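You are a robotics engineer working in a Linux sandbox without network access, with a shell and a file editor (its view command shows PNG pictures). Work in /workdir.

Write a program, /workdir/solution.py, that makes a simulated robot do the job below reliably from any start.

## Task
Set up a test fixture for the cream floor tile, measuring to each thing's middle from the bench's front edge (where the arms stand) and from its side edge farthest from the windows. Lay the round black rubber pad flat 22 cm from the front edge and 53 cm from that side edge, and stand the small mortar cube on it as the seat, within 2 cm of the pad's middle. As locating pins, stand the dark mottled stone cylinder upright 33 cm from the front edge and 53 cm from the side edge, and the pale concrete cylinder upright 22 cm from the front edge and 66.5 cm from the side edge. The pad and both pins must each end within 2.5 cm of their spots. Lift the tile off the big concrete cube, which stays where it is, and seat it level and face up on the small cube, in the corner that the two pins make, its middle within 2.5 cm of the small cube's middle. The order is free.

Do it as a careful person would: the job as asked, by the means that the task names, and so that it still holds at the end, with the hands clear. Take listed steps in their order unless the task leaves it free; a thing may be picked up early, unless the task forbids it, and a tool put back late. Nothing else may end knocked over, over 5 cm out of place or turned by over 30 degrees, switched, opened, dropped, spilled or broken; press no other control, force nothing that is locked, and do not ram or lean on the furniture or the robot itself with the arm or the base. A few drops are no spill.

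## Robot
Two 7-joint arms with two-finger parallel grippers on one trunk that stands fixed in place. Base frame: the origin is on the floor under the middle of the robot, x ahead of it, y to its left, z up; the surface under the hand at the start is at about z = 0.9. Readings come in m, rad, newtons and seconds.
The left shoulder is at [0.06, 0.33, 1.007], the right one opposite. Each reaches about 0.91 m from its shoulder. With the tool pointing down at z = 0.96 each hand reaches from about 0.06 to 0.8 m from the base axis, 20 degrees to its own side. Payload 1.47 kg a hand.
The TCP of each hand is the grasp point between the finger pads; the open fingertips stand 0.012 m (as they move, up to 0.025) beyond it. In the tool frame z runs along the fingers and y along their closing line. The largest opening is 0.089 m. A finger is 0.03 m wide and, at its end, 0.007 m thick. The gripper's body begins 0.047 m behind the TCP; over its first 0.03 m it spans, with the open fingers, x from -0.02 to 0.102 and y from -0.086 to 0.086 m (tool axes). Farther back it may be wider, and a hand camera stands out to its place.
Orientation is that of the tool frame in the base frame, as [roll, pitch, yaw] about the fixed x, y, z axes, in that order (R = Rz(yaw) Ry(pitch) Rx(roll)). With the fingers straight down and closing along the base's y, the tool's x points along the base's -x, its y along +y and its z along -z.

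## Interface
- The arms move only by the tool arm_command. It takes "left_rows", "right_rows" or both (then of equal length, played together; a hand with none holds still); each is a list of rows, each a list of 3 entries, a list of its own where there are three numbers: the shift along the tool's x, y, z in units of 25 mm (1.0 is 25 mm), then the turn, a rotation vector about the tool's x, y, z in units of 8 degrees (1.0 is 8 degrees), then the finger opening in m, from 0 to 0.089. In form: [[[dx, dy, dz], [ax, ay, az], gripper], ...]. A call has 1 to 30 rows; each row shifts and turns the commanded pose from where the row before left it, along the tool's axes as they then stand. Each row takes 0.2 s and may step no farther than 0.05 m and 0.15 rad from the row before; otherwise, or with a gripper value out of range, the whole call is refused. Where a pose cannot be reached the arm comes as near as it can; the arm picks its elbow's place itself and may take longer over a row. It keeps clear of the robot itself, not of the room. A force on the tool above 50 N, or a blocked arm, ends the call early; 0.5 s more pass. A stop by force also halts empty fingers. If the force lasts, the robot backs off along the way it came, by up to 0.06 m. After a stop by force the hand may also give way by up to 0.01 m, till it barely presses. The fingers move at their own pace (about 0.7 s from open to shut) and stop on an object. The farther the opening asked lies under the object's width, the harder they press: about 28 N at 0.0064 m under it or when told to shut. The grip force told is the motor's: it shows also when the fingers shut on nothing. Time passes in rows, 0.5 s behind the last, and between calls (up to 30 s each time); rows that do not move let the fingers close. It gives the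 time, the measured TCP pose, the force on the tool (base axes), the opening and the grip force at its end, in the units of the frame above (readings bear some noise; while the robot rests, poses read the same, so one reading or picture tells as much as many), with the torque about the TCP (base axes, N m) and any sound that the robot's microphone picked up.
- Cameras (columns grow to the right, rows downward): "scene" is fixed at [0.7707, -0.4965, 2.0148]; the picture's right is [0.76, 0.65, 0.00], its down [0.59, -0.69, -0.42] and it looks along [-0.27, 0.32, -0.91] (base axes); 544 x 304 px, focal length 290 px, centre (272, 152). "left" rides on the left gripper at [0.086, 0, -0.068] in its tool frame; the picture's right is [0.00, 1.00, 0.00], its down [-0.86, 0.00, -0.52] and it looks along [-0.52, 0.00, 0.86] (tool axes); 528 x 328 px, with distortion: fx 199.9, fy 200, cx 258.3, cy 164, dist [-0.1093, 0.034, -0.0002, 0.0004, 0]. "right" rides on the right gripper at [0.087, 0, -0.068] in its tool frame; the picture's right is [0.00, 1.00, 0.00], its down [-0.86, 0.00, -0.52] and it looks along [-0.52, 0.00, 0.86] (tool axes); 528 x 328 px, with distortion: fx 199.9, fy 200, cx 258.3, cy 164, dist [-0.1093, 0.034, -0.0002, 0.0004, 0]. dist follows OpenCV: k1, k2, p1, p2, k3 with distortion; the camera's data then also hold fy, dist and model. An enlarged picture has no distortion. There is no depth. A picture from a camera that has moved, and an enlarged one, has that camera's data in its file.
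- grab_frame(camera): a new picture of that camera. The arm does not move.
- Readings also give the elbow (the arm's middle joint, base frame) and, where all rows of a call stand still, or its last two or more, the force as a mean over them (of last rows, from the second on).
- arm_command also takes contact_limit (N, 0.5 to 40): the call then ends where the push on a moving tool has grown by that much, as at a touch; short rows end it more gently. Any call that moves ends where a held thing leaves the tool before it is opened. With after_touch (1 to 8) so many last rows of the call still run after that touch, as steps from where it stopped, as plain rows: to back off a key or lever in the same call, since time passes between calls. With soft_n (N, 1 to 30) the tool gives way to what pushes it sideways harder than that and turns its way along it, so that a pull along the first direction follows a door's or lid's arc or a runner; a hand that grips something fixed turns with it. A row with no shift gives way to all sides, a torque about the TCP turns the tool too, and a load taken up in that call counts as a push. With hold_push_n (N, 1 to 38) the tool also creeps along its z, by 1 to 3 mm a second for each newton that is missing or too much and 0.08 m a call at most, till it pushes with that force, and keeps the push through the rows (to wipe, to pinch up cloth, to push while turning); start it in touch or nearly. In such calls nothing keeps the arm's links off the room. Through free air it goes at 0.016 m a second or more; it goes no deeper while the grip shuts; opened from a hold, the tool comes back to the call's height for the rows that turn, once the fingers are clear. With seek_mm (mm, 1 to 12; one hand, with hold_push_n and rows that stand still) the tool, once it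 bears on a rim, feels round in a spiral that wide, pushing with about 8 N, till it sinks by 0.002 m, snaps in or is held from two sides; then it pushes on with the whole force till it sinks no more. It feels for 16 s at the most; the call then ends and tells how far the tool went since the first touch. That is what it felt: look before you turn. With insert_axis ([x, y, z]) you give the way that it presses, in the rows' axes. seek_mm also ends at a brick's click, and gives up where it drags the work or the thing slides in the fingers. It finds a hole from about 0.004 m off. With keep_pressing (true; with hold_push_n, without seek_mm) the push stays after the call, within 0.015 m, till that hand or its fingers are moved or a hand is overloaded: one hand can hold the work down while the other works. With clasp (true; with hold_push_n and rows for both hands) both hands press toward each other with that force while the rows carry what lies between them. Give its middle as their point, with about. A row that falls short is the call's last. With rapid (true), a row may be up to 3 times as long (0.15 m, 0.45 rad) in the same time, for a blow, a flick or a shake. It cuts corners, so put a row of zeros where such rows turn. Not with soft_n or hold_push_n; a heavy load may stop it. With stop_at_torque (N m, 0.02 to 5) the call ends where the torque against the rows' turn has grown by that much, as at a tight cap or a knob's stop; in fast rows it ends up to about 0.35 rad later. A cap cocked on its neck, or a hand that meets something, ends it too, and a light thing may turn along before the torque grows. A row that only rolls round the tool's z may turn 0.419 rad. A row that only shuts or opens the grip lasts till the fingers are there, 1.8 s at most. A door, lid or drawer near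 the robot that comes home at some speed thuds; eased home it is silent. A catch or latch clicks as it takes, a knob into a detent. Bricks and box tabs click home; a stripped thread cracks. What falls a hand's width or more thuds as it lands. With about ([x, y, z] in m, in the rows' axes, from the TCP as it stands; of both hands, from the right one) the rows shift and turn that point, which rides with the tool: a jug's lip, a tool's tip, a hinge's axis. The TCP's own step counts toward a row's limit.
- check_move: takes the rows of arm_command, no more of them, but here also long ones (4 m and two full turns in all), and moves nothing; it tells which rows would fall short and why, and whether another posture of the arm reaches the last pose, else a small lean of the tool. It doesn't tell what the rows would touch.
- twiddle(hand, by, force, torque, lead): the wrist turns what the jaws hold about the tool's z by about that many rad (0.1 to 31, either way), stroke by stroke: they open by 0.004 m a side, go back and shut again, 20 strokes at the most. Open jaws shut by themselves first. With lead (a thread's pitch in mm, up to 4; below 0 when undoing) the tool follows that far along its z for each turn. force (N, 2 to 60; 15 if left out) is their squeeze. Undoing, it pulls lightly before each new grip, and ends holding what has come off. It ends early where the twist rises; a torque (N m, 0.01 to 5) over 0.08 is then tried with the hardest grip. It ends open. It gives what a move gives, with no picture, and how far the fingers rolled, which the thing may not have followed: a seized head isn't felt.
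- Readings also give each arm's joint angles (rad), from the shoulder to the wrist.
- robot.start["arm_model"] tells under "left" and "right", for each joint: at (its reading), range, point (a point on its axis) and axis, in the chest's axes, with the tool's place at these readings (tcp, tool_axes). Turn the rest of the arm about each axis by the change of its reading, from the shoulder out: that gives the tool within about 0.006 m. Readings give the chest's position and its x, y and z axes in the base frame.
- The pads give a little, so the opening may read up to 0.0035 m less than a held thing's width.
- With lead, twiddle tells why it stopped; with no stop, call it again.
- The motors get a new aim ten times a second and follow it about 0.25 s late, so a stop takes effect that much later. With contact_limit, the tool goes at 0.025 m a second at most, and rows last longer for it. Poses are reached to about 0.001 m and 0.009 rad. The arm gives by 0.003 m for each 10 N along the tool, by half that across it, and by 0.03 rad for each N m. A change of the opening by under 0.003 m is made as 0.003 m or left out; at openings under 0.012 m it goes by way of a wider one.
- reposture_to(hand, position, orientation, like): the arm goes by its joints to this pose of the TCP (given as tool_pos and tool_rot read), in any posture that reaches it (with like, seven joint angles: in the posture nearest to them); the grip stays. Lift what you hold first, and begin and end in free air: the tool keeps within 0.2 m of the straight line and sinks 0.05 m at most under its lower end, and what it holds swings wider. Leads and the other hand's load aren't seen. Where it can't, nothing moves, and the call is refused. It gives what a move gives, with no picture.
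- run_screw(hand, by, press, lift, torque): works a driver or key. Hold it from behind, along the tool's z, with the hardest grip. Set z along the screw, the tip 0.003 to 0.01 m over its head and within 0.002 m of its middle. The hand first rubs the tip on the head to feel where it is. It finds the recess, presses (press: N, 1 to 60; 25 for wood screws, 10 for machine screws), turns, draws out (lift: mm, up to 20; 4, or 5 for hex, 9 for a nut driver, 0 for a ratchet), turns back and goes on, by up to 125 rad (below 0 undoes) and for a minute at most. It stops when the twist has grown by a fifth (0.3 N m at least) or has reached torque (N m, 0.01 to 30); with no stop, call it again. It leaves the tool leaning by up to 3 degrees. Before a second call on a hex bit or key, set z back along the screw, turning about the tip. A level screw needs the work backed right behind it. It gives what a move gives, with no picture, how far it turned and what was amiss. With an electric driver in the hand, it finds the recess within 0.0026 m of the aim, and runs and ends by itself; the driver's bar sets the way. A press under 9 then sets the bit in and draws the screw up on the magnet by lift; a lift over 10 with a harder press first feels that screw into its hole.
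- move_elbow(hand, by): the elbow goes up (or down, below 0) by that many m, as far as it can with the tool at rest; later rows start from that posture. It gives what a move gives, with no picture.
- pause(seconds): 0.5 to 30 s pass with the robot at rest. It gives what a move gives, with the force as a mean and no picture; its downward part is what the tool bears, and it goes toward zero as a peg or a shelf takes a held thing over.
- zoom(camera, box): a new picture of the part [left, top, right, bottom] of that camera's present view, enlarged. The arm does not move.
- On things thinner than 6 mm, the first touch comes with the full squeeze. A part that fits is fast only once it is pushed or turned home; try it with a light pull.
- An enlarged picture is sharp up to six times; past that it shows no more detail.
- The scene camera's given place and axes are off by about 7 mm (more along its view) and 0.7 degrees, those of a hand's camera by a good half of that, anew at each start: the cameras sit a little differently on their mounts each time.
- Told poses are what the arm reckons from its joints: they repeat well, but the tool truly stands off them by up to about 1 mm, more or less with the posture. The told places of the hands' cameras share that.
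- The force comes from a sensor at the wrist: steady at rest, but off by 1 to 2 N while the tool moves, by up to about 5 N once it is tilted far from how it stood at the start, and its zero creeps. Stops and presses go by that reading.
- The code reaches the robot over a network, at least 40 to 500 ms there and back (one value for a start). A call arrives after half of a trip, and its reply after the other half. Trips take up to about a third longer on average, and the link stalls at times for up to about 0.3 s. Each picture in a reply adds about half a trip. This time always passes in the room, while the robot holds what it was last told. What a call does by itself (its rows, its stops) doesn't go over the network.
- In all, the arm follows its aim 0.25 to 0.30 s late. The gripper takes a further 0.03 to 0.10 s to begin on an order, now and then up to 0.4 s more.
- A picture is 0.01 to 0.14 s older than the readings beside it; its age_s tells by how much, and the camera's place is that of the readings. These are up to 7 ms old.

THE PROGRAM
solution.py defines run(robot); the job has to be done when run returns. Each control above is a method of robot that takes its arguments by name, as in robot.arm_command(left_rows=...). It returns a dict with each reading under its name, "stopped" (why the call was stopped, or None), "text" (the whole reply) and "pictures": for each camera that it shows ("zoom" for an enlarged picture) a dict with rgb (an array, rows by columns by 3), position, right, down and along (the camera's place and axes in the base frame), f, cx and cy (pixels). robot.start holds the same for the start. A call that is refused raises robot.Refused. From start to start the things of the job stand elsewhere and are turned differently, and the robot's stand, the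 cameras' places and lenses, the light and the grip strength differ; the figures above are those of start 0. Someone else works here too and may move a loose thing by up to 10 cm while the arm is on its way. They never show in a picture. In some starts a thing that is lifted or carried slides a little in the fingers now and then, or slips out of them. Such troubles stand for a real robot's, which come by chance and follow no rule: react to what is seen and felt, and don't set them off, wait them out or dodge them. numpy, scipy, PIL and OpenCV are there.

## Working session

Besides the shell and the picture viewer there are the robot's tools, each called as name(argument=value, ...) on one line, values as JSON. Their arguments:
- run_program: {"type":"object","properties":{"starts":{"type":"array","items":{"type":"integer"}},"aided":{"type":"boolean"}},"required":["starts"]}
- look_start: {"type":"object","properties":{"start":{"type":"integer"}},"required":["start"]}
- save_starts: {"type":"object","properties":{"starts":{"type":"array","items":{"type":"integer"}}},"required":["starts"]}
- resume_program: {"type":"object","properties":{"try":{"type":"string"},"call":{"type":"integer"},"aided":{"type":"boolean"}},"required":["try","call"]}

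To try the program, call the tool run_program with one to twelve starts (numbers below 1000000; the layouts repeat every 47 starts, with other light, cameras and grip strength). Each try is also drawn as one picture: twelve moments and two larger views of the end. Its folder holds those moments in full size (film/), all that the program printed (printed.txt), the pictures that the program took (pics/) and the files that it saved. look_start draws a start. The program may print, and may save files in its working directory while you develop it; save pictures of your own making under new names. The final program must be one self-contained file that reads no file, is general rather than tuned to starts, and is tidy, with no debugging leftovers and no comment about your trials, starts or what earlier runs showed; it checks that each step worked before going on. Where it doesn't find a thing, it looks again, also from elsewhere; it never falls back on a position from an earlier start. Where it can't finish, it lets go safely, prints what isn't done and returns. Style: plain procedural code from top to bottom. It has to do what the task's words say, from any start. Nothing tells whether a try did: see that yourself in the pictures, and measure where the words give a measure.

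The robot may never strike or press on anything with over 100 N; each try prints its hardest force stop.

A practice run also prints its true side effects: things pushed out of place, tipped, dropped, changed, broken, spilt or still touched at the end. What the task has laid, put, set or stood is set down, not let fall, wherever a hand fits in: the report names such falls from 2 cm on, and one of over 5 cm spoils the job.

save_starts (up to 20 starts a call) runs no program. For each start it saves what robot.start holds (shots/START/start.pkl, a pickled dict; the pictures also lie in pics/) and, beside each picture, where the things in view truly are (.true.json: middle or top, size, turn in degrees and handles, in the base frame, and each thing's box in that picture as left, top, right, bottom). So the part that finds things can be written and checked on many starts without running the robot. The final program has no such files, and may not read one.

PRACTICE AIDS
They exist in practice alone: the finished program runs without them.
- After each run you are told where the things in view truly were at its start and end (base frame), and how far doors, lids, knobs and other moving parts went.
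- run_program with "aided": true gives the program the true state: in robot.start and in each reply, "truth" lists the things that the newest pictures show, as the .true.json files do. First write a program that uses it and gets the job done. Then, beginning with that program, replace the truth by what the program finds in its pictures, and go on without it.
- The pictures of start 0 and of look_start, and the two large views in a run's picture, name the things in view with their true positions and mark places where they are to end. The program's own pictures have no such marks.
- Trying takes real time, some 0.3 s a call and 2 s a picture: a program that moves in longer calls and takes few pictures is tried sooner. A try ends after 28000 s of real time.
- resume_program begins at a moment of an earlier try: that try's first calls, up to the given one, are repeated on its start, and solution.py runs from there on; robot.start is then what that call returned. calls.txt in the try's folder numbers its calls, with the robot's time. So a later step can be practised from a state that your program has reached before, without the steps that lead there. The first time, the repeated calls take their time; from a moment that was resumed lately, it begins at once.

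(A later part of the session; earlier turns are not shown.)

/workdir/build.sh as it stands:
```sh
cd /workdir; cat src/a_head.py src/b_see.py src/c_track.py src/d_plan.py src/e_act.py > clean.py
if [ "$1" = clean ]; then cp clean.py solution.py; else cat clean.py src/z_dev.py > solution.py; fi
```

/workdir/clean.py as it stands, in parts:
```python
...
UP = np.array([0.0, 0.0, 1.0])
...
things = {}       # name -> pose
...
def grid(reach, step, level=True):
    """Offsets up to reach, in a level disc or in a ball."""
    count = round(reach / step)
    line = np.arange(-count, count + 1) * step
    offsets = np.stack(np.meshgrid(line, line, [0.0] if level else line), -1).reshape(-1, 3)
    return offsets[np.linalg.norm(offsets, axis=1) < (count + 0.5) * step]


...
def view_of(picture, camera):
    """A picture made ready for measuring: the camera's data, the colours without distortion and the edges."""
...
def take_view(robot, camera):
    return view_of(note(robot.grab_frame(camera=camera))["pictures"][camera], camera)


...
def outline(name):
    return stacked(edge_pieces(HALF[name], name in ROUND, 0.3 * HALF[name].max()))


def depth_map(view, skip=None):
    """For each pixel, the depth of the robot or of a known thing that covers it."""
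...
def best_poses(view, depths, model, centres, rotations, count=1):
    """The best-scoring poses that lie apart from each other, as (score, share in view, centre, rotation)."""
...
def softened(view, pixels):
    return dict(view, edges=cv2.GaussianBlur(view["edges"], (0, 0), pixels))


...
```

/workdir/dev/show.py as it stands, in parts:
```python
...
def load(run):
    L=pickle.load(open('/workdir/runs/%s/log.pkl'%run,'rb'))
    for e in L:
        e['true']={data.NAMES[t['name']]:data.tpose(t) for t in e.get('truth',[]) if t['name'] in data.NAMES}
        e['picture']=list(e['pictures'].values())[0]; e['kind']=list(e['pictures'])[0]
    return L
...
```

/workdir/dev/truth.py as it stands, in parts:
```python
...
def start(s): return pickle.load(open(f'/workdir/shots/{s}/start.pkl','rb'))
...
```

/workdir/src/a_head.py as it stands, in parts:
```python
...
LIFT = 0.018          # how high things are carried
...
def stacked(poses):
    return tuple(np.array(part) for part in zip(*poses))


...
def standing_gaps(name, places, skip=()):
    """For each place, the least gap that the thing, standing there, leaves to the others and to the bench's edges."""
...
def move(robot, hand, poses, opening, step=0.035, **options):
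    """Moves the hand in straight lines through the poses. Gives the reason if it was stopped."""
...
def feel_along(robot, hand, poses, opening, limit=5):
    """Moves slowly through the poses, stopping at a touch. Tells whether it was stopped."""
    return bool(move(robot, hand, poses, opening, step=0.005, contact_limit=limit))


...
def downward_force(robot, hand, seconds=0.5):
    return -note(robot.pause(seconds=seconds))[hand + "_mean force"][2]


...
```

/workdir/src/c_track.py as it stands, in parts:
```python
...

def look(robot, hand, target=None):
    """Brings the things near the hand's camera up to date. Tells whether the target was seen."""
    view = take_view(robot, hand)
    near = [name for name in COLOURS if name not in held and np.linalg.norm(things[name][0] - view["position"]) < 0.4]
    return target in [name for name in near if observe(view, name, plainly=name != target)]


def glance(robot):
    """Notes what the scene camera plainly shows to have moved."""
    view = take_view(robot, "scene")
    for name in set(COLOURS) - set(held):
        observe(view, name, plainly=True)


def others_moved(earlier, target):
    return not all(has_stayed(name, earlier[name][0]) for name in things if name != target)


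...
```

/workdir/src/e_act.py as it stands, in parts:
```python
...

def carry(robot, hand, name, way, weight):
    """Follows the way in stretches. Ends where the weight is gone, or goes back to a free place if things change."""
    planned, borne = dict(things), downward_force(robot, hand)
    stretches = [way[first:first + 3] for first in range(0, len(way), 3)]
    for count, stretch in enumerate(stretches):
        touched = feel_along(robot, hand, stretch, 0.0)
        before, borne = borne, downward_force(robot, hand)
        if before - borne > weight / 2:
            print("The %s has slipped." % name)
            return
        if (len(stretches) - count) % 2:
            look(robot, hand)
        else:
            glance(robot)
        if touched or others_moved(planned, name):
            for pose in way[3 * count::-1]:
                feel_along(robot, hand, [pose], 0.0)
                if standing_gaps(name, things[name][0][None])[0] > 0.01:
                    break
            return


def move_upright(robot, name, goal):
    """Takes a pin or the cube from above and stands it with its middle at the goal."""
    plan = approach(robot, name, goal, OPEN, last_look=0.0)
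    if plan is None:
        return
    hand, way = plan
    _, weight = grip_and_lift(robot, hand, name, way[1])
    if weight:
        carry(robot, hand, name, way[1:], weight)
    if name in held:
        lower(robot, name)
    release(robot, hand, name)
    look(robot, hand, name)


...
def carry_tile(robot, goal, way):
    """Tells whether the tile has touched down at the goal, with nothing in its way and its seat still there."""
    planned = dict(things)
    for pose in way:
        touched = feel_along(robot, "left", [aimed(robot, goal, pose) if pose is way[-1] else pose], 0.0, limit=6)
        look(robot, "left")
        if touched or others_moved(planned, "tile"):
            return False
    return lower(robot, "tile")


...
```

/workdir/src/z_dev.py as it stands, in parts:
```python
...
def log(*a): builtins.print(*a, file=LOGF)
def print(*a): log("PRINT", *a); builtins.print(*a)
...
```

View /tmp/show.png

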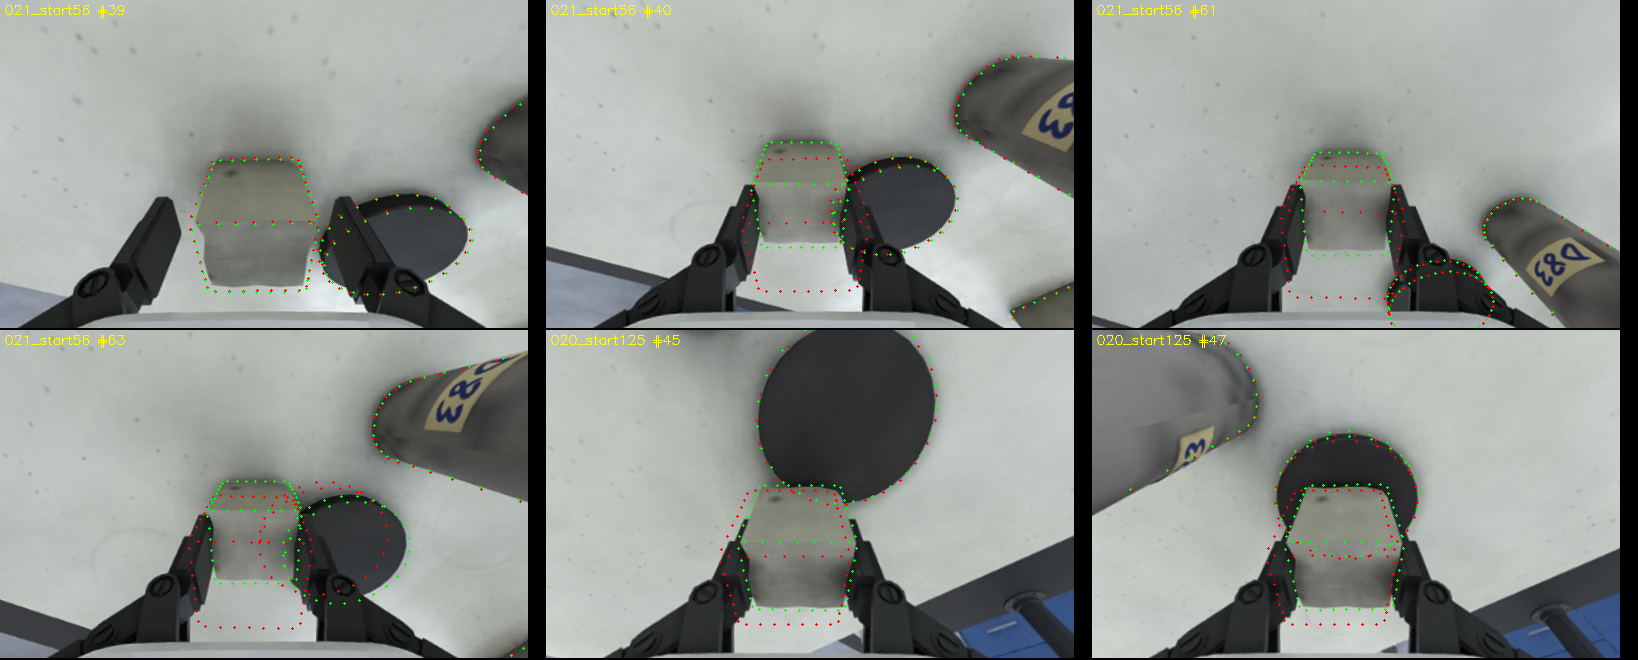

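```bash
cd /workdir && sed -n 1,30p dev/show.py && cat > dev/slidetest.py <<'E'
import sys,pickle,numpy as np,time
exec(open('/workdir/clean.py').read())
N={"capping pad": "pad", "mortar cube": "cube", "rock core": "stone pin", "drilled concrete core": "concrete pin", "floor tile": "tile"}
def sunk(view, name):
    centre, rotation = things[name]
    centres = np.vstack([centre - drop * UP + grid(0.008, 0.002) for drop in np.arange(-0.004, 0.036, 0.002)])
    best = best_poses(softened(view, 1.5), depth_map(view, name), outline(name), centres, [rotation])[0]
    return best
res={}
for r in sys.argv[1:]:
    try: L=pickle.load(open(r+'/log.pkl','rb'))
    except Exception: continue
    for i,v in enumerate(L):
        cam=list(v['pictures'])[0]
        for t in v.get('truth',[]):
            n=N.get(t['name'])
            if n in v.get('held',{}) and n!='tile' and v['held'][n][0]==cam:
                for d,s in ((now,v),(bench,v['bench']),(things,v['known']),(held,v['held']),(corrections,v['corrections'])): d.clear(); d.update(s)
                view=view_of(v['pictures'][cam],cam); t0=time.time()
                b=sunk(view,n)
                true=1000*(things[n][0][2]-t['centre'][2]); got=1000*(things[n][0][2]-b[2][2])
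                res.setdefault(n,[]).append((got-true,b[0],b[1],time.time()-t0))
                if abs(got-true)>4 or true>10: print(r,i,n,'true %.0f got %.0f score %.2f/%.2f'%(true,got,b[0],b[1]))
for n,a in res.items(): print(n,len(a),np.percentile(a,[0,5,50,95,100],axis=0).T.round(2).tolist())
E
python3 dev/slidetest.py runs/01[1-6]_* runs/02*
```

```text
"""usage: show.py run idx idx ... -> /tmp/show.png with truth (green) and known (red) outlines"""
import sys,pickle
sys.path.insert(0,'/workdir/dev')
exec(open('/workdir/src/a_head.py').read()+open('/workdir/src/b_see.py').read())
import data
np.set_printoptions(precision=3,suppress=True,linewidth=200)
def load(run):
    L=pickle.load(open('/workdir/runs/%s/log.pkl'%run,'rb'))
    for e in L:
        e['true']={data.NAMES[t['name']]:data.tpose(t) for t in e.get('truth',[]) if t['name'] in data.NAMES}
        e['picture']=list(e['pictures'].values())[0]; e['kind']=list(e['pictures'])[0]
    return L
def setup(e):
    now.clear(); now.update(e); things.clear(); things.update(e['known']); held.clear(); held.update(e['held'])
    bench.clear(); bench.update(e['bench']); corrections.clear(); corrections.update(e['corrections'])
    return view_of(e['picture'],'scene' if e['kind']=='zoom' else e['kind'])
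def draw(img,view,name,pose,col,k=1):
    m,s,a,b,sharp=outline(name); R=pose[1]; c=view['position']-pose[0]
    fa=((c-m@R.T)*(a@R.T)).sum(1)>0; fb=((c-m@R.T)*(b@R.T)).sum(1)>0
    sh=(fa!=fb)|(fa&sharp)
    u,v,_=project(view,pose[0]+m[sh]@R.T)
    for x,y in zip(u*k,v*k):
        if 0<=x<img.shape[1]-1 and 0<=y<img.shape[0]-1: cv2.circle(img,(int(round(x)),int(round(y))),1,col,-1)
def montage(ims,cols=3,out='/tmp/show.png'):
    cells=[]
    for a in ims:
        im=np.zeros((330,546,3),np.uint8)
        if a.shape[1]>546 or a.shape[0]>330:
            k=min(546/a.shape[1],330/a.shape[0]); a=cv2.resize(a,None,fx=k,fy=k,interpolation=cv2.INTER_AREA)
        im[:a.shape[0],:a.shape[1]]=a[:330,:546]; cells.append(im)
runs/011_start0 39 cube true -0 got 4 score 0.44/0.82
runs/011_start0 41 cube true -0 got 4 score 0.43/0.82
runs/011_start0 43 cube true -0 got 4 score 0.46/0.82
runs/011_start0 60 concrete pin true -2 got 2 score 0.46/0.91
runs/011_start0 62 concrete pin true -2 got 2 score 0.47/0.91
runs/011_start0 64 concrete pin true -2 got 2 score 0.40/1.00
runs/011_start16 45 cube true 0 got 6 score 0.42/0.82
runs/011_start16 61 concrete pin true -0 got 4 score 0.32/1.00
runs/011_start16 63 concrete pin true -0 got 4 score 0.38/1.00
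runs/011_start16 65 concrete pin true -0 got 4 score 0.40/1.00
runs/011_start28 18 stone pin true -1 got 4 score 0.34/1.00
runs/011_start28 33 cube true -0 got 6 score 0.39/0.84
runs/011_start28 37 cube true -0 got 4 score 0.41/0.81
runs/011_start28 48 concrete pin true -0 got 4 score 0.40/0.84
runs/011_start28 50 concrete pin true -0 got 6 score 0.36/0.81
runs/012_start1 13 stone pin true -0 got 4 score 0.40/0.95
runs/012_start1 25 stone pin true -0 got 4 score 0.42/0.92
runs/012_start1 27 stone pin true -1 got 4 score 0.43/0.92
runs/012_start1 43 cube true -0 got 6 score 0.46/0.83
runs/012_start1 45 cube true 1 got 6 score 0.45/0.81
runs/012_start1 62 concrete pin true -0 got 6 score 0.47/1.00
runs/012_start1 64 concrete pin true -0 got 4 score 0.47/1.00
runs/012_start1 66 concrete pin true 7 got 12 score 0.45/1.00
runs/012_start1 68 concrete pin true 7 got 12 score 0.46/1.00
runs/012_start1 70 concrete pin true 7 got 12 score 0.41/0.96
runs/012_start10 13 stone pin true -0 got 4 score 0.36/0.88
runs/012_start10 17 stone pin true -0 got 4 score 0.39/0.92
runs/012_start10 41 cube true -0 got 4 score 0.43/0.86
runs/012_start10 60 concrete pin true -0 got 4 score 0.38/1.00
runs/012_start11 17 stone pin true 1 got 6 score 0.42/1.00
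runs/012_start11 19 stone pin true 1 got 6 score 0.39/1.00
runs/012_start11 21 stone pin true 1 got 6 score 0.40/1.00
runs/012_start11 23 stone pin true 1 got 6 score 0.38/1.00
runs/012_start2 14 stone pin true -0 got 4 score 0.40/0.84
runs/012_start2 32 cube true 0 got 6 score 0.42/0.84
runs/012_start2 34 cube true 0 got 6 score 0.41/0.82
runs/012_start2 36 cube true 4 got 10 score 0.32/0.84
runs/012_start2 51 concrete pin true 0 got 6 score 0.35/0.88
runs/012_start2 53 concrete pin true -0 got 6 score 0.33/0.88
runs/012_start2 59 concrete pin true 1 got 6 score 0.40/0.88
runs/012_start3 14 stone pin true -0 got 4 score 0.45/0.84
runs/012_start3 38 cube true 0 got 6 score 0.42/0.83
runs/012_start3 40 cube true -0 got 4 score 0.39/0.81
runs/012_start3 42 cube true 0 got 6 score 0.39/0.83
runs/012_start3 62 concrete pin true -0 got 4 score 0.37/0.95
runs/012_start7 67 concrete pin true -0 got 4 score 0.48/1.00
runs/012_start7 69 concrete pin true -0 got 4 score 0.45/1.00
runs/012_start8 38 cube true -0 got 4 score 0.41/0.81
runs/012_start8 40 cube true -0 got 4 score 0.42/0.81
runs/012_start8 42 cube true 0 got 6 score 0.41/0.83
runs/012_start8 58 concrete pin true -0 got 6 score 0.43/1.00
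runs/012_start8 62 concrete pin true -0 got 4 score 0.47/1.00
runs/012_start8 64 concrete pin true -0 got 4 score 0.41/1.00
runs/012_start8 66 concrete pin true -1 got 4 score 0.44/1.00
runs/012_start8 68 concrete pin true -0 got 4 score 0.44/1.00
runs/012_start9 39 cube true -0 got 4 score 0.44/0.86
runs/012_start9 55 concrete pin true -0 got 6 score 0.44/1.00
runs/012_start9 57 concrete pin true -0 got 6 score 0.43/1.00
runs/012_start9 59 concrete pin true -0 got 6 score 0.43/1.00
runs/012_start9 63 concrete pin true 0 got 6 score 0.38/1.00
runs/013_start11 27 stone pin true -0 got 4 score 0.38/1.00
runs/013_start11 29 stone pin true -1 got 4 score 0.40/1.00
runs/013_start11 31 stone pin true -0 got 4 score 0.37/1.00
runs/013_start11 65 cube true -0 got 4 score 0.43/0.84
runs/013_start11 88 concrete pin true -1 got 4 score 0.34/1.00
runs/013_start11 90 concrete pin true -0 got 4 score 0.35/1.00
runs/013_start11 92 concrete pin true 0 got 6 score 0.35/0.85
runs/013_start12 13 stone pin true -0 got 4 score 0.38/0.95
runs/013_start12 15 stone pin true -0 got 4 score 0.37/0.95
runs/013_start12 17 stone pin true -0 got 4 score 0.37/0.95
runs/013_start12 19 stone pin true -0 got 4 score 0.38/0.95
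runs/013_start12 40 cube true 0 got 6 score 0.36/0.81
runs/013_start12 44 cube true -0 got 6 score 0.43/0.82
runs/013_start12 61 concrete pin true -0 got 6 score 0.46/1.00
runs/013_start13 15 stone pin true -0 got 6 score 0.30/0.75
runs/013_start13 35 cube true -0 got 6 score 0.48/0.82
runs/013_start13 37 cube true -0 got 6 score 0.44/0.82
runs/013_start13 39 cube true -0 got 6 score 0.43/0.84
runs/013_start13 59 concrete pin true -0 got 6 score 0.45/1.00
runs/013_start13 66 concrete pin true -0 got 4 score 0.37/0.84
runs/013_start13 77 concrete pin true -1 got 4 score 0.36/0.85
runs/013_start14 16 stone pin true 1 got 6 score 0.34/0.82
runs/013_start14 18 stone pin true 1 got 6 score 0.34/0.82
runs/013_start14 20 stone pin true 1 got 6 score 0.34/0.82
runs/013_start14 39 cube true 0 got 6 score 0.41/0.83
runs/013_start14 41 cube true 1 got 6 score 0.41/0.83
runs/013_start25 42 cube true -0 got 6 score 0.41/0.78
runs/013_start25 44 cube true -0 got 6 score 0.42/0.83
runs/013_start25 46 cube true 0 got 6 score 0.45/0.80
runs/013_start25 66 concrete pin true 0 got 6 score 0.37/0.92
runs/013_start4 16 stone pin true -0 got 4 score 0.33/0.88
runs/013_start4 18 stone pin true -0 got 8 score 0.37/0.80
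runs/013_start4 22 stone pin true -0 got 4 score 0.39/0.88
runs/013_start4 38 cube true -0 got 6 score 0.44/0.83
runs/013_start4 40 cube true -1 got 6 score 0.41/0.83
runs/013_start4 42 cube true -0 got 6 score 0.43/0.83
runs/013_start4 59 concrete pin true -1 got 4 score 0.32/0.87
runs/013_start4 63 concrete pin true -0 got 4 score 0.43/0.87
runs/013_start5 17 stone pin true 0 got 6 score 0.38/1.00
runs/013_start5 19 stone pin true -1 got 6 score 0.38/1.00
runs/013_start5 21 stone pin true -1 got 6 score 0.37/1.00
runs/013_start5 38 cube true -0 got 6 score 0.39/0.81
runs/013_start5 42 cube true -0 got 4 score 0.43/0.84
runs/013_start6 20 stone pin true -0 got 6 score 0.41/1.00
runs/013_start6 24 stone pin true -0 got 6 score 0.41/1.00
runs/013_start6 40 cube true -0 got 6 score 0.41/0.81
runs/013_start6 42 cube true 0 got 6 score 0.41/0.80
runs/013_start6 44 cube true 2 got 8 score 0.39/0.83
runs/013_start6 65 concrete pin true 4 got 8 score 0.37/0.81
runs/013_start6 67 concrete pin true 4 got 8 score 0.42/0.81
runs/014_start15 39 cube true -0 got 4 score 0.35/0.86
runs/014_start15 41 cube true 3 got 8 score 0.39/0.83
runs/014_start15 57 concrete pin true -0 got 4 score 0.42/1.00
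runs/014_start15 59 concrete pin true -0 got 6 score 0.42/0.89
runs/014_start17 13 stone pin true -0 got 4 score 0.38/0.89
runs/014_start17 15 stone pin true -0 got 4 score 0.38/0.89
runs/014_start17 38 cube true -0 got 4 score 0.42/0.80
runs/014_start17 40 cube true 0 got 6 score 0.40/0.84
runs/014_start17 57 concrete pin true -0 got 4 score 0.40/0.89
runs/014_start17 61 concrete pin true -0 got 4 score 0.34/0.79
runs/014_start18 41 cube true -0 got 6 score 0.40/0.84
runs/014_start18 43 cube true 0 got 6 score 0.39/0.84
runs/014_start18 45 cube true 0 got 6 score 0.40/0.82
runs/014_start18 60 concrete pin true -0 got 4 score 0.46/1.00
runs/014_start18 64 concrete pin true -0 got 4 score 0.43/1.00
runs/014_start18 66 concrete pin true -1 got 4 score 0.44/1.00
runs/014_start18 68 concrete pin true -1 got 4 score 0.39/1.00
runs/014_start19 15 stone pin true -1 got 4 score 0.39/0.87
runs/014_start19 17 stone pin true -1 got 4 score 0.38/0.87
runs/014_start19 19 stone pin true -0 got 4 score 0.38/0.87
runs/014_start19 37 cube true 4 got 8 score 0.30/0.84
runs/014_start19 39 cube true 4 got 8 score 0.32/0.84
runs/014_start19 41 cube true 4 got 8 score 0.33/0.86
runs/014_start19 43 cube true 4 got 8 score 0.32/0.84
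runs/014_start19 59 concrete pin true -0 got 4 score 0.36/0.79
runs/014_start20 18 stone pin true -0 got 4 score 0.32/0.89
runs/014_start20 36 cube true -1 got 4 score 0.43/0.83
runs/014_start20 38 cube true -0 got 4 score 0.39/0.81
runs/014_start20 40 cube true -0 got 4 score 0.41/0.79
runs/014_start21 17 stone pin true -0 got 4 score 0.35/0.88
runs/014_start21 39 cube true -0 got 4 score 0.44/0.84
runs/014_start21 41 cube true 3 got 8 score 0.41/0.82
runs/014_start21 43 cube true 4 got 8 score 0.40/0.82
runs/014_start21 67 concrete pin true -0 got 4 score 0.39/0.87
runs/014_start21 69 concrete pin true -1 got 4 score 0.39/0.87
runs/014_start21 71 concrete pin true -0 got 4 score 0.40/0.91
runs/014_start21 73 concrete pin true -1 got 4 score 0.41/0.87
runs/014_start21 75 concrete pin true -1 got 4 score 0.42/1.00
runs/014_start21 93 concrete pin true -0 got 4 score 0.39/0.75
runs/014_start22 44 cube true 0 got 6 score 0.42/0.83
runs/014_start22 65 concrete pin true -0 got 6 score 0.47/1.00
runs/014_start22 67 concrete pin true 0 got 6 score 0.47/1.00
runs/014_start22 69 concrete pin true 1 got 6 score 0.47/1.00
runs/014_start22 71 concrete pin true 1 got 6 score 0.47/1.00
runs/014_start22 73 concrete pin true 1 got 6 score 0.42/1.00
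runs/014_start23 19 stone pin true 0 got 6 score 0.38/0.87
runs/014_start23 42 cube true 1 got 6 score 0.44/0.84
runs/014_start23 44 cube true -0 got 4 score 0.43/0.84
runs/014_start23 70 concrete pin true -0 got 4 score 0.50/1.00
runs/014_start23 74 concrete pin true -1 got 4 score 0.48/1.00
runs/015_start24 16 stone pin true -0 got 4 score 0.39/1.00
runs/015_start24 18 stone pin true -0 got 4 score 0.39/1.00
runs/015_start24 20 stone pin true -0 got 4 score 0.41/1.00
runs/015_start24 45 cube true -0 got 4 score 0.42/0.83
runs/015_start24 66 concrete pin true 0 got 6 score 0.38/0.72
runs/015_start24 68 concrete pin true 1 got 6 score 0.32/0.72
runs/015_start24 70 concrete pin true 1 got 6 score 0.33/0.70
runs/015_start26 18 stone pin true -0 got 4 score 0.42/0.83
runs/015_start26 20 stone pin true -0 got 4 score 0.41/0.83
runs/015_start26 44 cube true -0 got 4 score 0.47/0.87
runs/015_start26 46 cube true 1 got 6 score 0.42/0.85
runs/015_start26 48 cube true -0 got 4 score 0.46/0.87
runs/015_start26 67 concrete pin true -0 got 4 score 0.50/1.00
runs/015_start26 69 concrete pin true -0 got 4 score 0.49/1.00
runs/015_start27 36 cube true -1 got 4 score 0.45/0.83
runs/015_start27 38 cube true -0 got 4 score 0.42/0.83
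runs/015_start27 56 concrete pin true -0 got 4 score 0.39/0.95
runs/015_start27 58 concrete pin true -0 got 4 score 0.38/0.95
runs/015_start27 60 concrete pin true 1 got 8 score 0.36/0.73
runs/015_start29 19 stone pin true -0 got 4 score 0.38/1.00
runs/015_start29 35 cube true -0 got 6 score 0.44/0.82
runs/015_start29 39 cube true -0 got 6 score 0.44/0.82
runs/015_start29 55 concrete pin true 1 got 6 score 0.43/0.91
runs/015_start29 57 concrete pin true 1 got 6 score 0.43/0.91
runs/015_start29 59 concrete pin true 1 got 6 score 0.41/0.91
runs/015_start29 61 concrete pin true 1 got 6 score 0.44/0.91
runs/015_start29 68 concrete pin true -0 got 4 score 0.35/0.91
runs/015_start30 14 stone pin true -0 got 6 score 0.35/0.90
runs/015_start30 16 stone pin true 0 got 6 score 0.35/0.90
runs/015_start30 41 cube true 0 got 6 score 0.42/0.83
runs/015_start30 43 cube true 0 got 6 score 0.43/0.83
runs/015_start30 45 cube true 0 got 6 score 0.39/0.83
runs/015_start30 47 cube true -0 got 4 score 0.44/0.87
runs/015_start30 64 concrete pin true -0 got 4 score 0.38/1.00
runs/015_start30 68 concrete pin true -0 got 4 score 0.38/1.00
runs/015_start31 19 stone pin true -0 got 4 score 0.39/0.97
runs/015_start31 21 stone pin true -0 got 4 score 0.41/0.95
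runs/015_start31 38 cube true -0 got 4 score 0.44/0.88
runs/015_start31 40 cube true -0 got 4 score 0.43/0.84
runs/015_start32 17 stone pin true -1 got 4 score 0.34/0.84
runs/015_start32 61 concrete pin true -0 got 4 score 0.42/0.83
runs/015_start32 63 concrete pin true 0 got 6 score 0.40/0.74
runs/015_start32 70 concrete pin true 0 got 6 score 0.38/0.67
runs/015_start33 15 stone pin true -0 got 4 score 0.36/0.84
runs/015_start33 17 stone pin true -0 got 4 score 0.34/0.90
runs/016_start31 14 stone pin true -1 got 4 score 0.40/0.92
runs/016_start31 18 stone pin true -0 got 4 score 0.39/0.95
runs/016_start31 47 cube true -0 got 4 score 0.46/0.84
runs/016_start31 49 cube true 0 got 6 score 0.43/0.82
runs/016_start31 72 concrete pin true -0 got 4 score 0.48/1.00
runs/016_start31 74 concrete pin true 0 got 6 score 0.41/1.00
runs/016_start33 38 cube true 3 got 8 score 0.40/0.82
runs/016_start33 61 concrete pin true -1 got 4 score 0.47/0.91
runs/020_start125 21 stone pin true -0 got 4 score 0.40/1.00
runs/020_start125 43 cube true -0 got 4 score 0.45/0.83
runs/020_start125 45 cube true 8 got 12 score 0.40/0.87
runs/020_start125 69 concrete pin true -0 got 4 score 0.48/1.00
runs/020_start127 19 stone pin true 0 got -4 score 0.29/0.74
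runs/020_start127 38 cube true -0 got 4 score 0.38/0.82
runs/020_start47 37 cube true -0 got 4 score 0.46/0.83
runs/020_start47 65 concrete pin true -0 got 4 score 0.47/1.00
runs/020_start47 67 concrete pin true -0 got 4 score 0.41/1.00
runs/020_start50 14 stone pin true 0 got 6 score 0.45/0.92
runs/020_start50 16 stone pin true -0 got 6 score 0.51/0.92
runs/020_start50 18 stone pin true 0 got 6 score 0.44/0.92
runs/020_start50 42 cube true -0 got 6 score 0.42/0.80
runs/020_start50 44 cube true -0 got 6 score 0.44/0.83
runs/020_start50 46 cube true -0 got 6 score 0.45/0.78
runs/020_start50 74 concrete pin true -0 got 4 score 0.39/0.87
runs/020_start54 15 stone pin true -0 got 4 score 0.37/0.97
runs/020_start54 40 cube true -0 got 6 score 0.41/0.83
runs/020_start54 42 cube true 0 got 6 score 0.38/0.83
runs/020_start54 44 cube true -0 got 6 score 0.39/0.83
runs/020_start54 62 concrete pin true -0 got 4 score 0.38/1.00
runs/020_start54 66 concrete pin true -0 got 4 score 0.35/1.00
runs/020_start58 13 stone pin true 0 got 6 score 0.36/0.94
runs/020_start58 15 stone pin true 1 got 6 score 0.38/0.94
runs/020_start58 17 stone pin true 1 got 6 score 0.38/0.94
runs/020_start58 19 stone pin true 1 got 6 score 0.38/0.94
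runs/020_start58 42 cube true -1 got 4 score 0.45/0.83
runs/020_start58 44 cube true -1 got 4 score 0.42/0.80
runs/020_start58 67 concrete pin true -0 got 4 score 0.35/1.00
runs/020_start58 69 concrete pin true -0 got 4 score 0.37/1.00
runs/020_start62 59 concrete pin true -0 got 4 score 0.46/1.00
runs/020_start62 61 concrete pin true -0 got 4 score 0.48/1.00
runs/020_start62 63 concrete pin true -0 got 4 score 0.45/0.93
runs/020_start66 36 cube true -0 got 6 score 0.41/0.81
runs/020_start66 40 cube true 0 got 6 score 0.42/0.81
runs/020_start66 42 cube true -0 got 4 score 0.42/0.81
runs/020_start66 60 concrete pin true -0 got 4 score 0.33/0.84
runs/021_start48 13 stone pin true -0 got 4 score 0.41/0.95
runs/021_start48 15 stone pin true -0 got 4 score 0.42/0.95
runs/021_start48 34 cube true 32 got 34 score 0.40/1.00
runs/021_start48 47 cube true -1 got 6 score 0.42/0.81
runs/021_start48 49 cube true -1 got 6 score 0.45/0.83
runs/021_start48 68 concrete pin true -0 got 4 score 0.42/0.96
runs/021_start48 74 concrete pin true -0 got 4 score 0.33/0.95
runs/021_start48 78 concrete pin true -1 got 4 score 0.29/0.87
runs/021_start51 18 stone pin true -1 got 4 score 0.34/0.83
runs/021_start51 20 stone pin true -1 got 4 score 0.36/0.81
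runs/021_start51 37 cube true 0 got 6 score 0.39/0.83
runs/021_start51 39 cube true 0 got 6 score 0.37/0.83
runs/021_start51 41 cube true -0 got 4 score 0.42/0.83
runs/021_start51 58 concrete pin true -0 got 4 score 0.42/0.91
runs/021_start51 62 concrete pin true -0 got 4 score 0.47/0.91
runs/021_start52 69 concrete pin true -0 got 4 score 0.44/0.95
runs/021_start53 14 stone pin true -0 got 6 score 0.45/0.83
runs/021_start53 16 stone pin true 0 got 6 score 0.43/0.83
runs/021_start53 20 stone pin true 0 got 8 score 0.37/0.74
runs/021_start53 46 cube true 0 got 6 score 0.44/0.81
runs/021_start53 48 cube true -0 got 6 score 0.44/0.81
runs/021_start53 50 cube true 0 got 6 score 0.43/0.81
runs/021_start55 13 stone pin true -0 got 4 score 0.38/1.00
runs/021_start55 19 stone pin true -0 got 4 score 0.38/1.00
runs/021_start55 36 cube true -0 got 6 score 0.43/0.84
runs/021_start55 38 cube true 0 got 6 score 0.42/0.84
runs/021_start55 40 cube true -0 got 6 score 0.44/0.84
runs/021_start55 63 concrete pin true -0 got 4 score 0.40/1.00
runs/021_start55 65 concrete pin true -0 got 4 score 0.37/1.00
runs/021_start56 16 stone pin true -1 got 4 score 0.39/0.85
runs/021_start56 40 cube true 27 got 34 score 0.45/1.00
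runs/021_start56 48 cube true -0 got 4 score 0.42/0.79
runs/021_start56 61 cube true 26 got 32 score 0.45/1.00
runs/021_start56 63 cube true 27 got 32 score 0.46/1.00
runs/021_start56 70 cube true 0 got 6 score 0.43/0.81
runs/021_start56 74 cube true -0 got 6 score 0.42/0.83
runs/021_start56 88 cube true -0 got 6 score 0.44/0.81
runs/021_start56 122 concrete pin true -0 got 4 score 0.39/0.90
runs/021_start56 129 concrete pin true -0 got 4 score 0.39/0.86
runs/021_start57 22 stone pin true -1 got 4 score 0.38/0.86
runs/021_start57 39 cube true -0 got 4 score 0.40/0.84
runs/021_start57 43 cube true -0 got 4 score 0.44/0.84
runs/021_start57 65 concrete pin true -0 got 4 score 0.35/1.00
runs/021_start59 14 stone pin true -0 got 4 score 0.34/0.87
runs/021_start59 16 stone pin true -0 got 4 score 0.35/0.87
runs/021_start59 18 stone pin true -0 got 4 score 0.35/0.87
runs/021_start59 44 cube true -0 got 6 score 0.38/0.82
runs/021_start59 46 cube true 0 got 6 score 0.40/0.80
runs/021_start59 64 concrete pin true 20 got 26 score 0.45/1.00
runs/021_start59 76 concrete pin true -0 got 4 score 0.48/1.00
runs/021_start60 16 stone pin true 0 got 6 score 0.36/0.94
runs/021_start60 37 cube true 0 got 6 score 0.46/0.84
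runs/021_start61 44 cube true -0 got 4 score 0.43/0.82
runs/021_start61 63 concrete pin true -0 got 4 score 0.40/0.92
runs/021_start61 65 concrete pin true -0 got 4 score 0.37/0.77
runs/021_start63 13 stone pin true -0 got 4 score 0.38/0.92
runs/021_start63 19 stone pin true -0 got 4 score 0.37/0.92
runs/021_start63 45 cube true 0 got 6 score 0.43/0.84
runs/021_start63 64 concrete pin true -0 got 4 score 0.48/1.00
runs/021_start63 66 concrete pin true -0 got 4 score 0.40/1.00
runs/021_start63 68 concrete pin true -0 got 4 score 0.40/1.00
runs/021_start63 70 concrete pin true -0 got 4 score 0.40/1.00
stone pin 178 [[-4.41, 1.9, 3.91, 6.02, 8.22], [0.29, 0.32, 0.38, 0.43, 0.51], [0.74, 0.81, 0.9, 1.0, 1.0], [0.01, 0.01, 0.01, 0.02, 0.03]]
cube 190 [[1.6, 2.3, 4.26, 6.4, 6.7], [0.3, 0.37, 0.42, 0.46, 0.49], [0.78, 0.8, 0.83, 0.88, 1.0], [0.01, 0.01, 0.02, 0.03, 0.04]]
concrete pin 219 [[1.5, 2.19, 4.08, 6.02, 6.6], [0.29, 0.34, 0.4, 0.48, 0.5], [0.67, 0.76, 1.0, 1.0, 1.0], [0.01, 0.01, 0.04, 0.06, 0.06]]
```

```bash
cd /workdir && cp -r src old/src_v2c && python3 - <<'E'
import re
p='src/c_track.py'; s=open(p).read()
s=s.replace('''def look(robot, hand, target=None):
    """Brings the things near the hand's camera up to date. Tells whether the target was seen."""
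    view = take_view(robot, hand)
''','''def look(view, target=None):
    """Brings the things near a hand's camera up to date. Tells whether the target was seen."""
''')
s=s.replace('''def others_moved(''','''def has_sunk(view, name):
    """Tells whether the held thing is seen to hang much lower in the fingers than it was taken."""
    centre, rotation = things[name]
    centres = np.vstack([centre - drop * UP + grid(0.008, 0.002) for drop in np.arange(0, 0.038, 0.002)])
    _, _, seen, _ = best_poses(softened(view, 1.5), depth_map(view, name), outline(name), centres, [rotation])[0]
    return centre[2] - seen[2] > LIFT - 0.003


def others_moved(''')
open(p,'w').write(s)
p='src/e_act.py'; s=open(p).read()
s=re.sub(r'look\(robot, (hand|"left"), (name|"pad")\)', r'look(take_view(robot, \1), \2)', s)
s=s.replace('look(robot, "left")','look(take_view(robot, "left"))')
a=s.index('def carry(robot'); b=s.index('def move_upright')
s=s[:a]+'''def carry(robot, hand, name, way, weight):
    """Follows the way, checking at free places. Ends there if the thing has slipped, or goes back if others move."""
    planned, borne = dict(things), downward_force(robot, hand)
    is_free = standing_gaps(name, stacked(way)[0][:-1]) > 0.004
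    stops = [0, *np.flatnonzero(is_free[1:])[::-3][::-1] + 1, len(way) - 1]
    for first, last in zip(stops, stops[1:]):
        touched = feel_along(robot, hand, way[first + 1:last + 1], 0.0)
        before, borne = borne, downward_force(robot, hand)
        view = take_view(robot, hand)
        if before - borne > weight / 2 or has_sunk(view, name):
            print("The %s has slipped." % name)
            return
        look(view)
        glance(robot)
        if touched or others_moved(planned, name):
            for pose in way[first::-1]:
                feel_along(robot, hand, [pose], 0.0)
                if standing_gaps(name, things[name][0][None])[0] > 0.01:
                    break
            return


'''+s[b:]
open(p,'w').write(s)
E
grep -n "look(" src/*.py; cat dev/resume.sh src/z_resume.py; grep -n "look\b\|carry\|def " dev/evp.py dev/fuzz.py | head -30
```

```text
src/c_track.py:16:def look(view, target=None):
src/c_track.py:41:def overlook(robot, hand, point):
src/c_track.py:67:        pose = locate(overlook(robot, nearer_hand(point), point), name, point, 0.3)
src/c_track.py:94:        if measure_bench(overlook(robot, "left", np.array(point))):
src/c_track.py:98:    views = [overlook(robot, "left", on_bench(0.2, 0.22))]
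src/c_track.py:106:    views.append(overlook(robot, "right", things["tile"][0]))
src/e_act.py:17:            seen = distance < last_look or look(take_view(robot, hand), name)
src/e_act.py:26:            hidden, seen = not seen, look(take_view(robot, hand), name)
src/e_act.py:83:        look(view)
src/e_act.py:105:    look(take_view(robot, hand), name)
src/e_act.py:127:    look(take_view(robot, hand), "pad")
src/e_act.py:177:        look(take_view(robot, "left"))
cd /workdir; bash build.sh; echo "RESUME = ('$1', $2)" >> solution.py; cat src/z_resume.py >> solution.py

# ======== RESUME HOOK
def survey(robot):
    e = pickle.load(open("/workdir/runs/%s/log.pkl" % RESUME[0], "rb"))[RESUME[1]]
    things.update(e["known"]); bench.update(e["bench"]); corrections.update(e["corrections"])
_run2 = run
def run(robot):
    first = pickle.load(open("/workdir/shots/%s/start.pkl" % RESUME[0].split("start")[1], "rb"))
    robot.start["pictures"] = first["pictures"]
    for k in first: robot.start.setdefault(k, first[k])
    _run2(robot)
dev/evp.py:7:def bring(robot,name,goal):
dev/evp.py:16:def load(s):
dev/fuzz.py:4:def shove(rng):
```

```bash
cd /workdir && cat dev/truth.py | head -30; sed -n 1,30p dev/evp.py
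```

```text
import json,pickle,numpy as np
def things(s):
    th={}
    for c in ['scene','left','right']:
        for t in json.load(open(f'/workdir/shots/{s}/pics/000_{c}.true.json'))['things']:
            th.setdefault(t['name'],t)
    return th
KNOWN={6:(0.47,0.53),11:(0.42,0.53),14:(0.42,0.53),16:(0.37,0.38),22:(0.27,0.38),23:(0.37,0.48)}
def corner(s):
    th=things(s)
    if 'far bench top' in th:
        t=th['far bench top']['top']; return np.array([t[0]-0.865,t[1]+0.865])
    return np.array(KNOWN[s])
def start(s): return pickle.load(open(f'/workdir/shots/{s}/start.pkl','rb'))
if __name__=='__main__':
    for s in range(34):
        th=things(s); c=corner(s)
        r=lambda n:'(%.3f %.3f)'%(th[n]['centre'][0]-c[0],c[1]-th[n]['centre'][1])
        p=np.array(th['drilled concrete core']['centre'][:2])
        print(s,np.round(c,2),'pad',r('capping pad'),'cube',r('mortar cube'),'rock',r('rock core'),'conc',r('drilled concrete core'),'tile',r('floor tile'),'reach %.3f %.3f'%(np.hypot(*(p-[.06,.33])),np.hypot(*(p-[.06,-.33]))))
# offline check of the planner over the known layouts
import sys,time; sys.path.insert(0,'/workdir/dev')
exec(open('/workdir/clean.py').read())
import truth as T, data
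np.set_printoptions(precision=3,suppress=True,linewidth=200)
uv=lambda p:(bench_distances(p)*1000).round().astype(int).tolist()
def bring(robot,name,goal):
    t=time.time(); plan=plan_move(name,goal)
    if plan is None: out.append('%s NONE'%name); return
    hand,way=plan
    if name=='pad':
        d=way[1][0]-way[0][0]; d=d*(1-0.012/np.linalg.norm(d))
        for n in (['cube'] if rests_on('cube','pad') else [])+['pad']: things[n]=things[n][0]+d,things[n][1]
    else: things[name]=goal,things[name][1]
    out.append('%s:%s%.0f/%.0f%s'%(name.split()[0][:5],hand[0].upper(),np.degrees(np.arccos(np.clip(-way[0][1][2,2],-1,1))),100*sum(apart(a[0],b[0]) for a,b in zip(way,way[1:])),'' if apart(things[name][0],goal_of(name))<0.005 else '@%s'%uv(things[name][0])))
def load(s):
    now.update(T.start(s)); things.clear()
    for n,t in T.things(s).items():
        if n in data.NAMES: things[data.NAMES[n]]=data.tpose(t)
    things['tile']=things['tile'][0],turn(np.pi/2)
    things['block']=raised(things['tile'],-0.057); bench.update(corner=np.r_[T.corner(s),0.9],heading=0.0)
if __name__=='__main__':
  for s in range(int(sys.argv[1]),34,int(sys.argv[2])):
    load(s); out=[]; t=time.time()
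    try:
        for _ in range(14):
            if not unfinished(): break
            work_on(None,unfinished())
    except Trouble as e: out.append('TROUBLE %s'%e)
    print(s,T.corner(s).round(2),' '.join(out),unfinished() or '','%.0fs'%(time.time()-t),flush=True)
```

```bash
cd /workdir && python3 - <<'E'
import sys; sys.path.insert(0,'dev')
import truth as T, numpy as np
rng=np.random.default_rng(0)
P=np.array([T.things(s)['drilled concrete core']['centre'][:2] for s in range(34)])
D=lambda p:np.minimum(np.linalg.norm(p-[.06,.33],axis=-1),np.linalg.norm(p-[.06,-.33],axis=-1))
print(np.sort(D(P)).round(3))
for name,lo,hi in (('uniform',-np.pi,np.pi),('outward',-1.3,1.3)):
    a=rng.uniform(lo,hi,(2000,34)); r=rng.uniform(.05,.1,(2000,34))
    d=D(P+r[...,None]*np.stack([np.cos(a),np.sin(a)],-1))
    print(name,[(t,round((d>t).mean(),3)) for t in (.9,.91,.925,.935,.945,.955,.965,.975)])
E
python3 - <<'E'
import pickle,numpy as np
s=pickle.load(open('/workdir/shots/0/start.pkl','rb'))
m=s['arm_model']['right']
for k,v in m.items(): print(k,np.round(v,3).tolist())
E
```

```text
[0.601 0.63  0.69  0.701 0.703 0.729 0.747 0.759 0.765 0.772 0.775 0.777
 0.78  0.781 0.785 0.79  0.8   0.813 0.819 0.822 0.836 0.836 0.845 0.848
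 0.851 0.851 0.853 0.857 0.859 0.872 0.873 0.88  0.883 0.903]
uniform [(0.9, np.float64(0.125)), (0.91, np.float64(0.097)), (0.925, np.float64(0.061)), (0.935, np.float64(0.04)), (0.945, np.float64(0.025)), (0.955, np.float64(0.014)), (0.965, np.float64(0.008)), (0.975, np.float64(0.003))]
outward [(0.9, np.float64(0.287)), (0.91, np.float64(0.226)), (0.925, np.float64(0.144)), (0.935, np.float64(0.097)), (0.945, np.float64(0.061)), (0.955, np.float64(0.036)), (0.965, np.float64(0.019)), (0.975, np.float64(0.008))]
at [1.178, -0.647, -0.409, 1.713, -0.268, 2.018, -2.416]
range [[-3.054, 3.054], [-2.025, 2.059], [-3.054, 3.054], [-0.052, 3.159], [-3.054, 3.054], [-1.658, 3.107], [-3.054, 3.054]]
point [[0.06, -0.33, 0.0], [0.06, -0.33, 0.0], [-0.008, -0.493, 0.234], [0.026, -0.466, 0.263], [0.247, -0.298, 0.479], [0.247, -0.298, 0.479], [0.304, -0.247, 0.382]]
axis [[0.0, 0.0, 1.0], [-0.924, 0.382, 0.0], [-0.23, -0.557, 0.798], [-0.726, 0.644, 0.24], [0.674, 0.598, 0.434], [-0.664, 0.748, 0.002], [0.001, 0.003, -1.0]]Traceback (most recent call last):
  File "<stdin>", line 4, in <module>
    return _wrapfunc(a, 'round', decimals=decimals, out=out)
    return _wrapit(obj, method, *args, **kwds)
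    result = getattr(arr, method)(*args, **kwds)
numpy._core._exceptions._UFuncOutputCastingError: Cannot cast ufunc 'multiply' output from dtype('float64') to dtype('bool') with casting rule 'same_kind'
```

```bash
cd /workdir && bash build.sh && python3 -m pyflakes clean.py 2>&1 | head; awk 'length>120' clean.py; python3 -c "import ast;ast.parse(open('solution.py').read())"
```

```text
python3.13: No module named pyflakes
```

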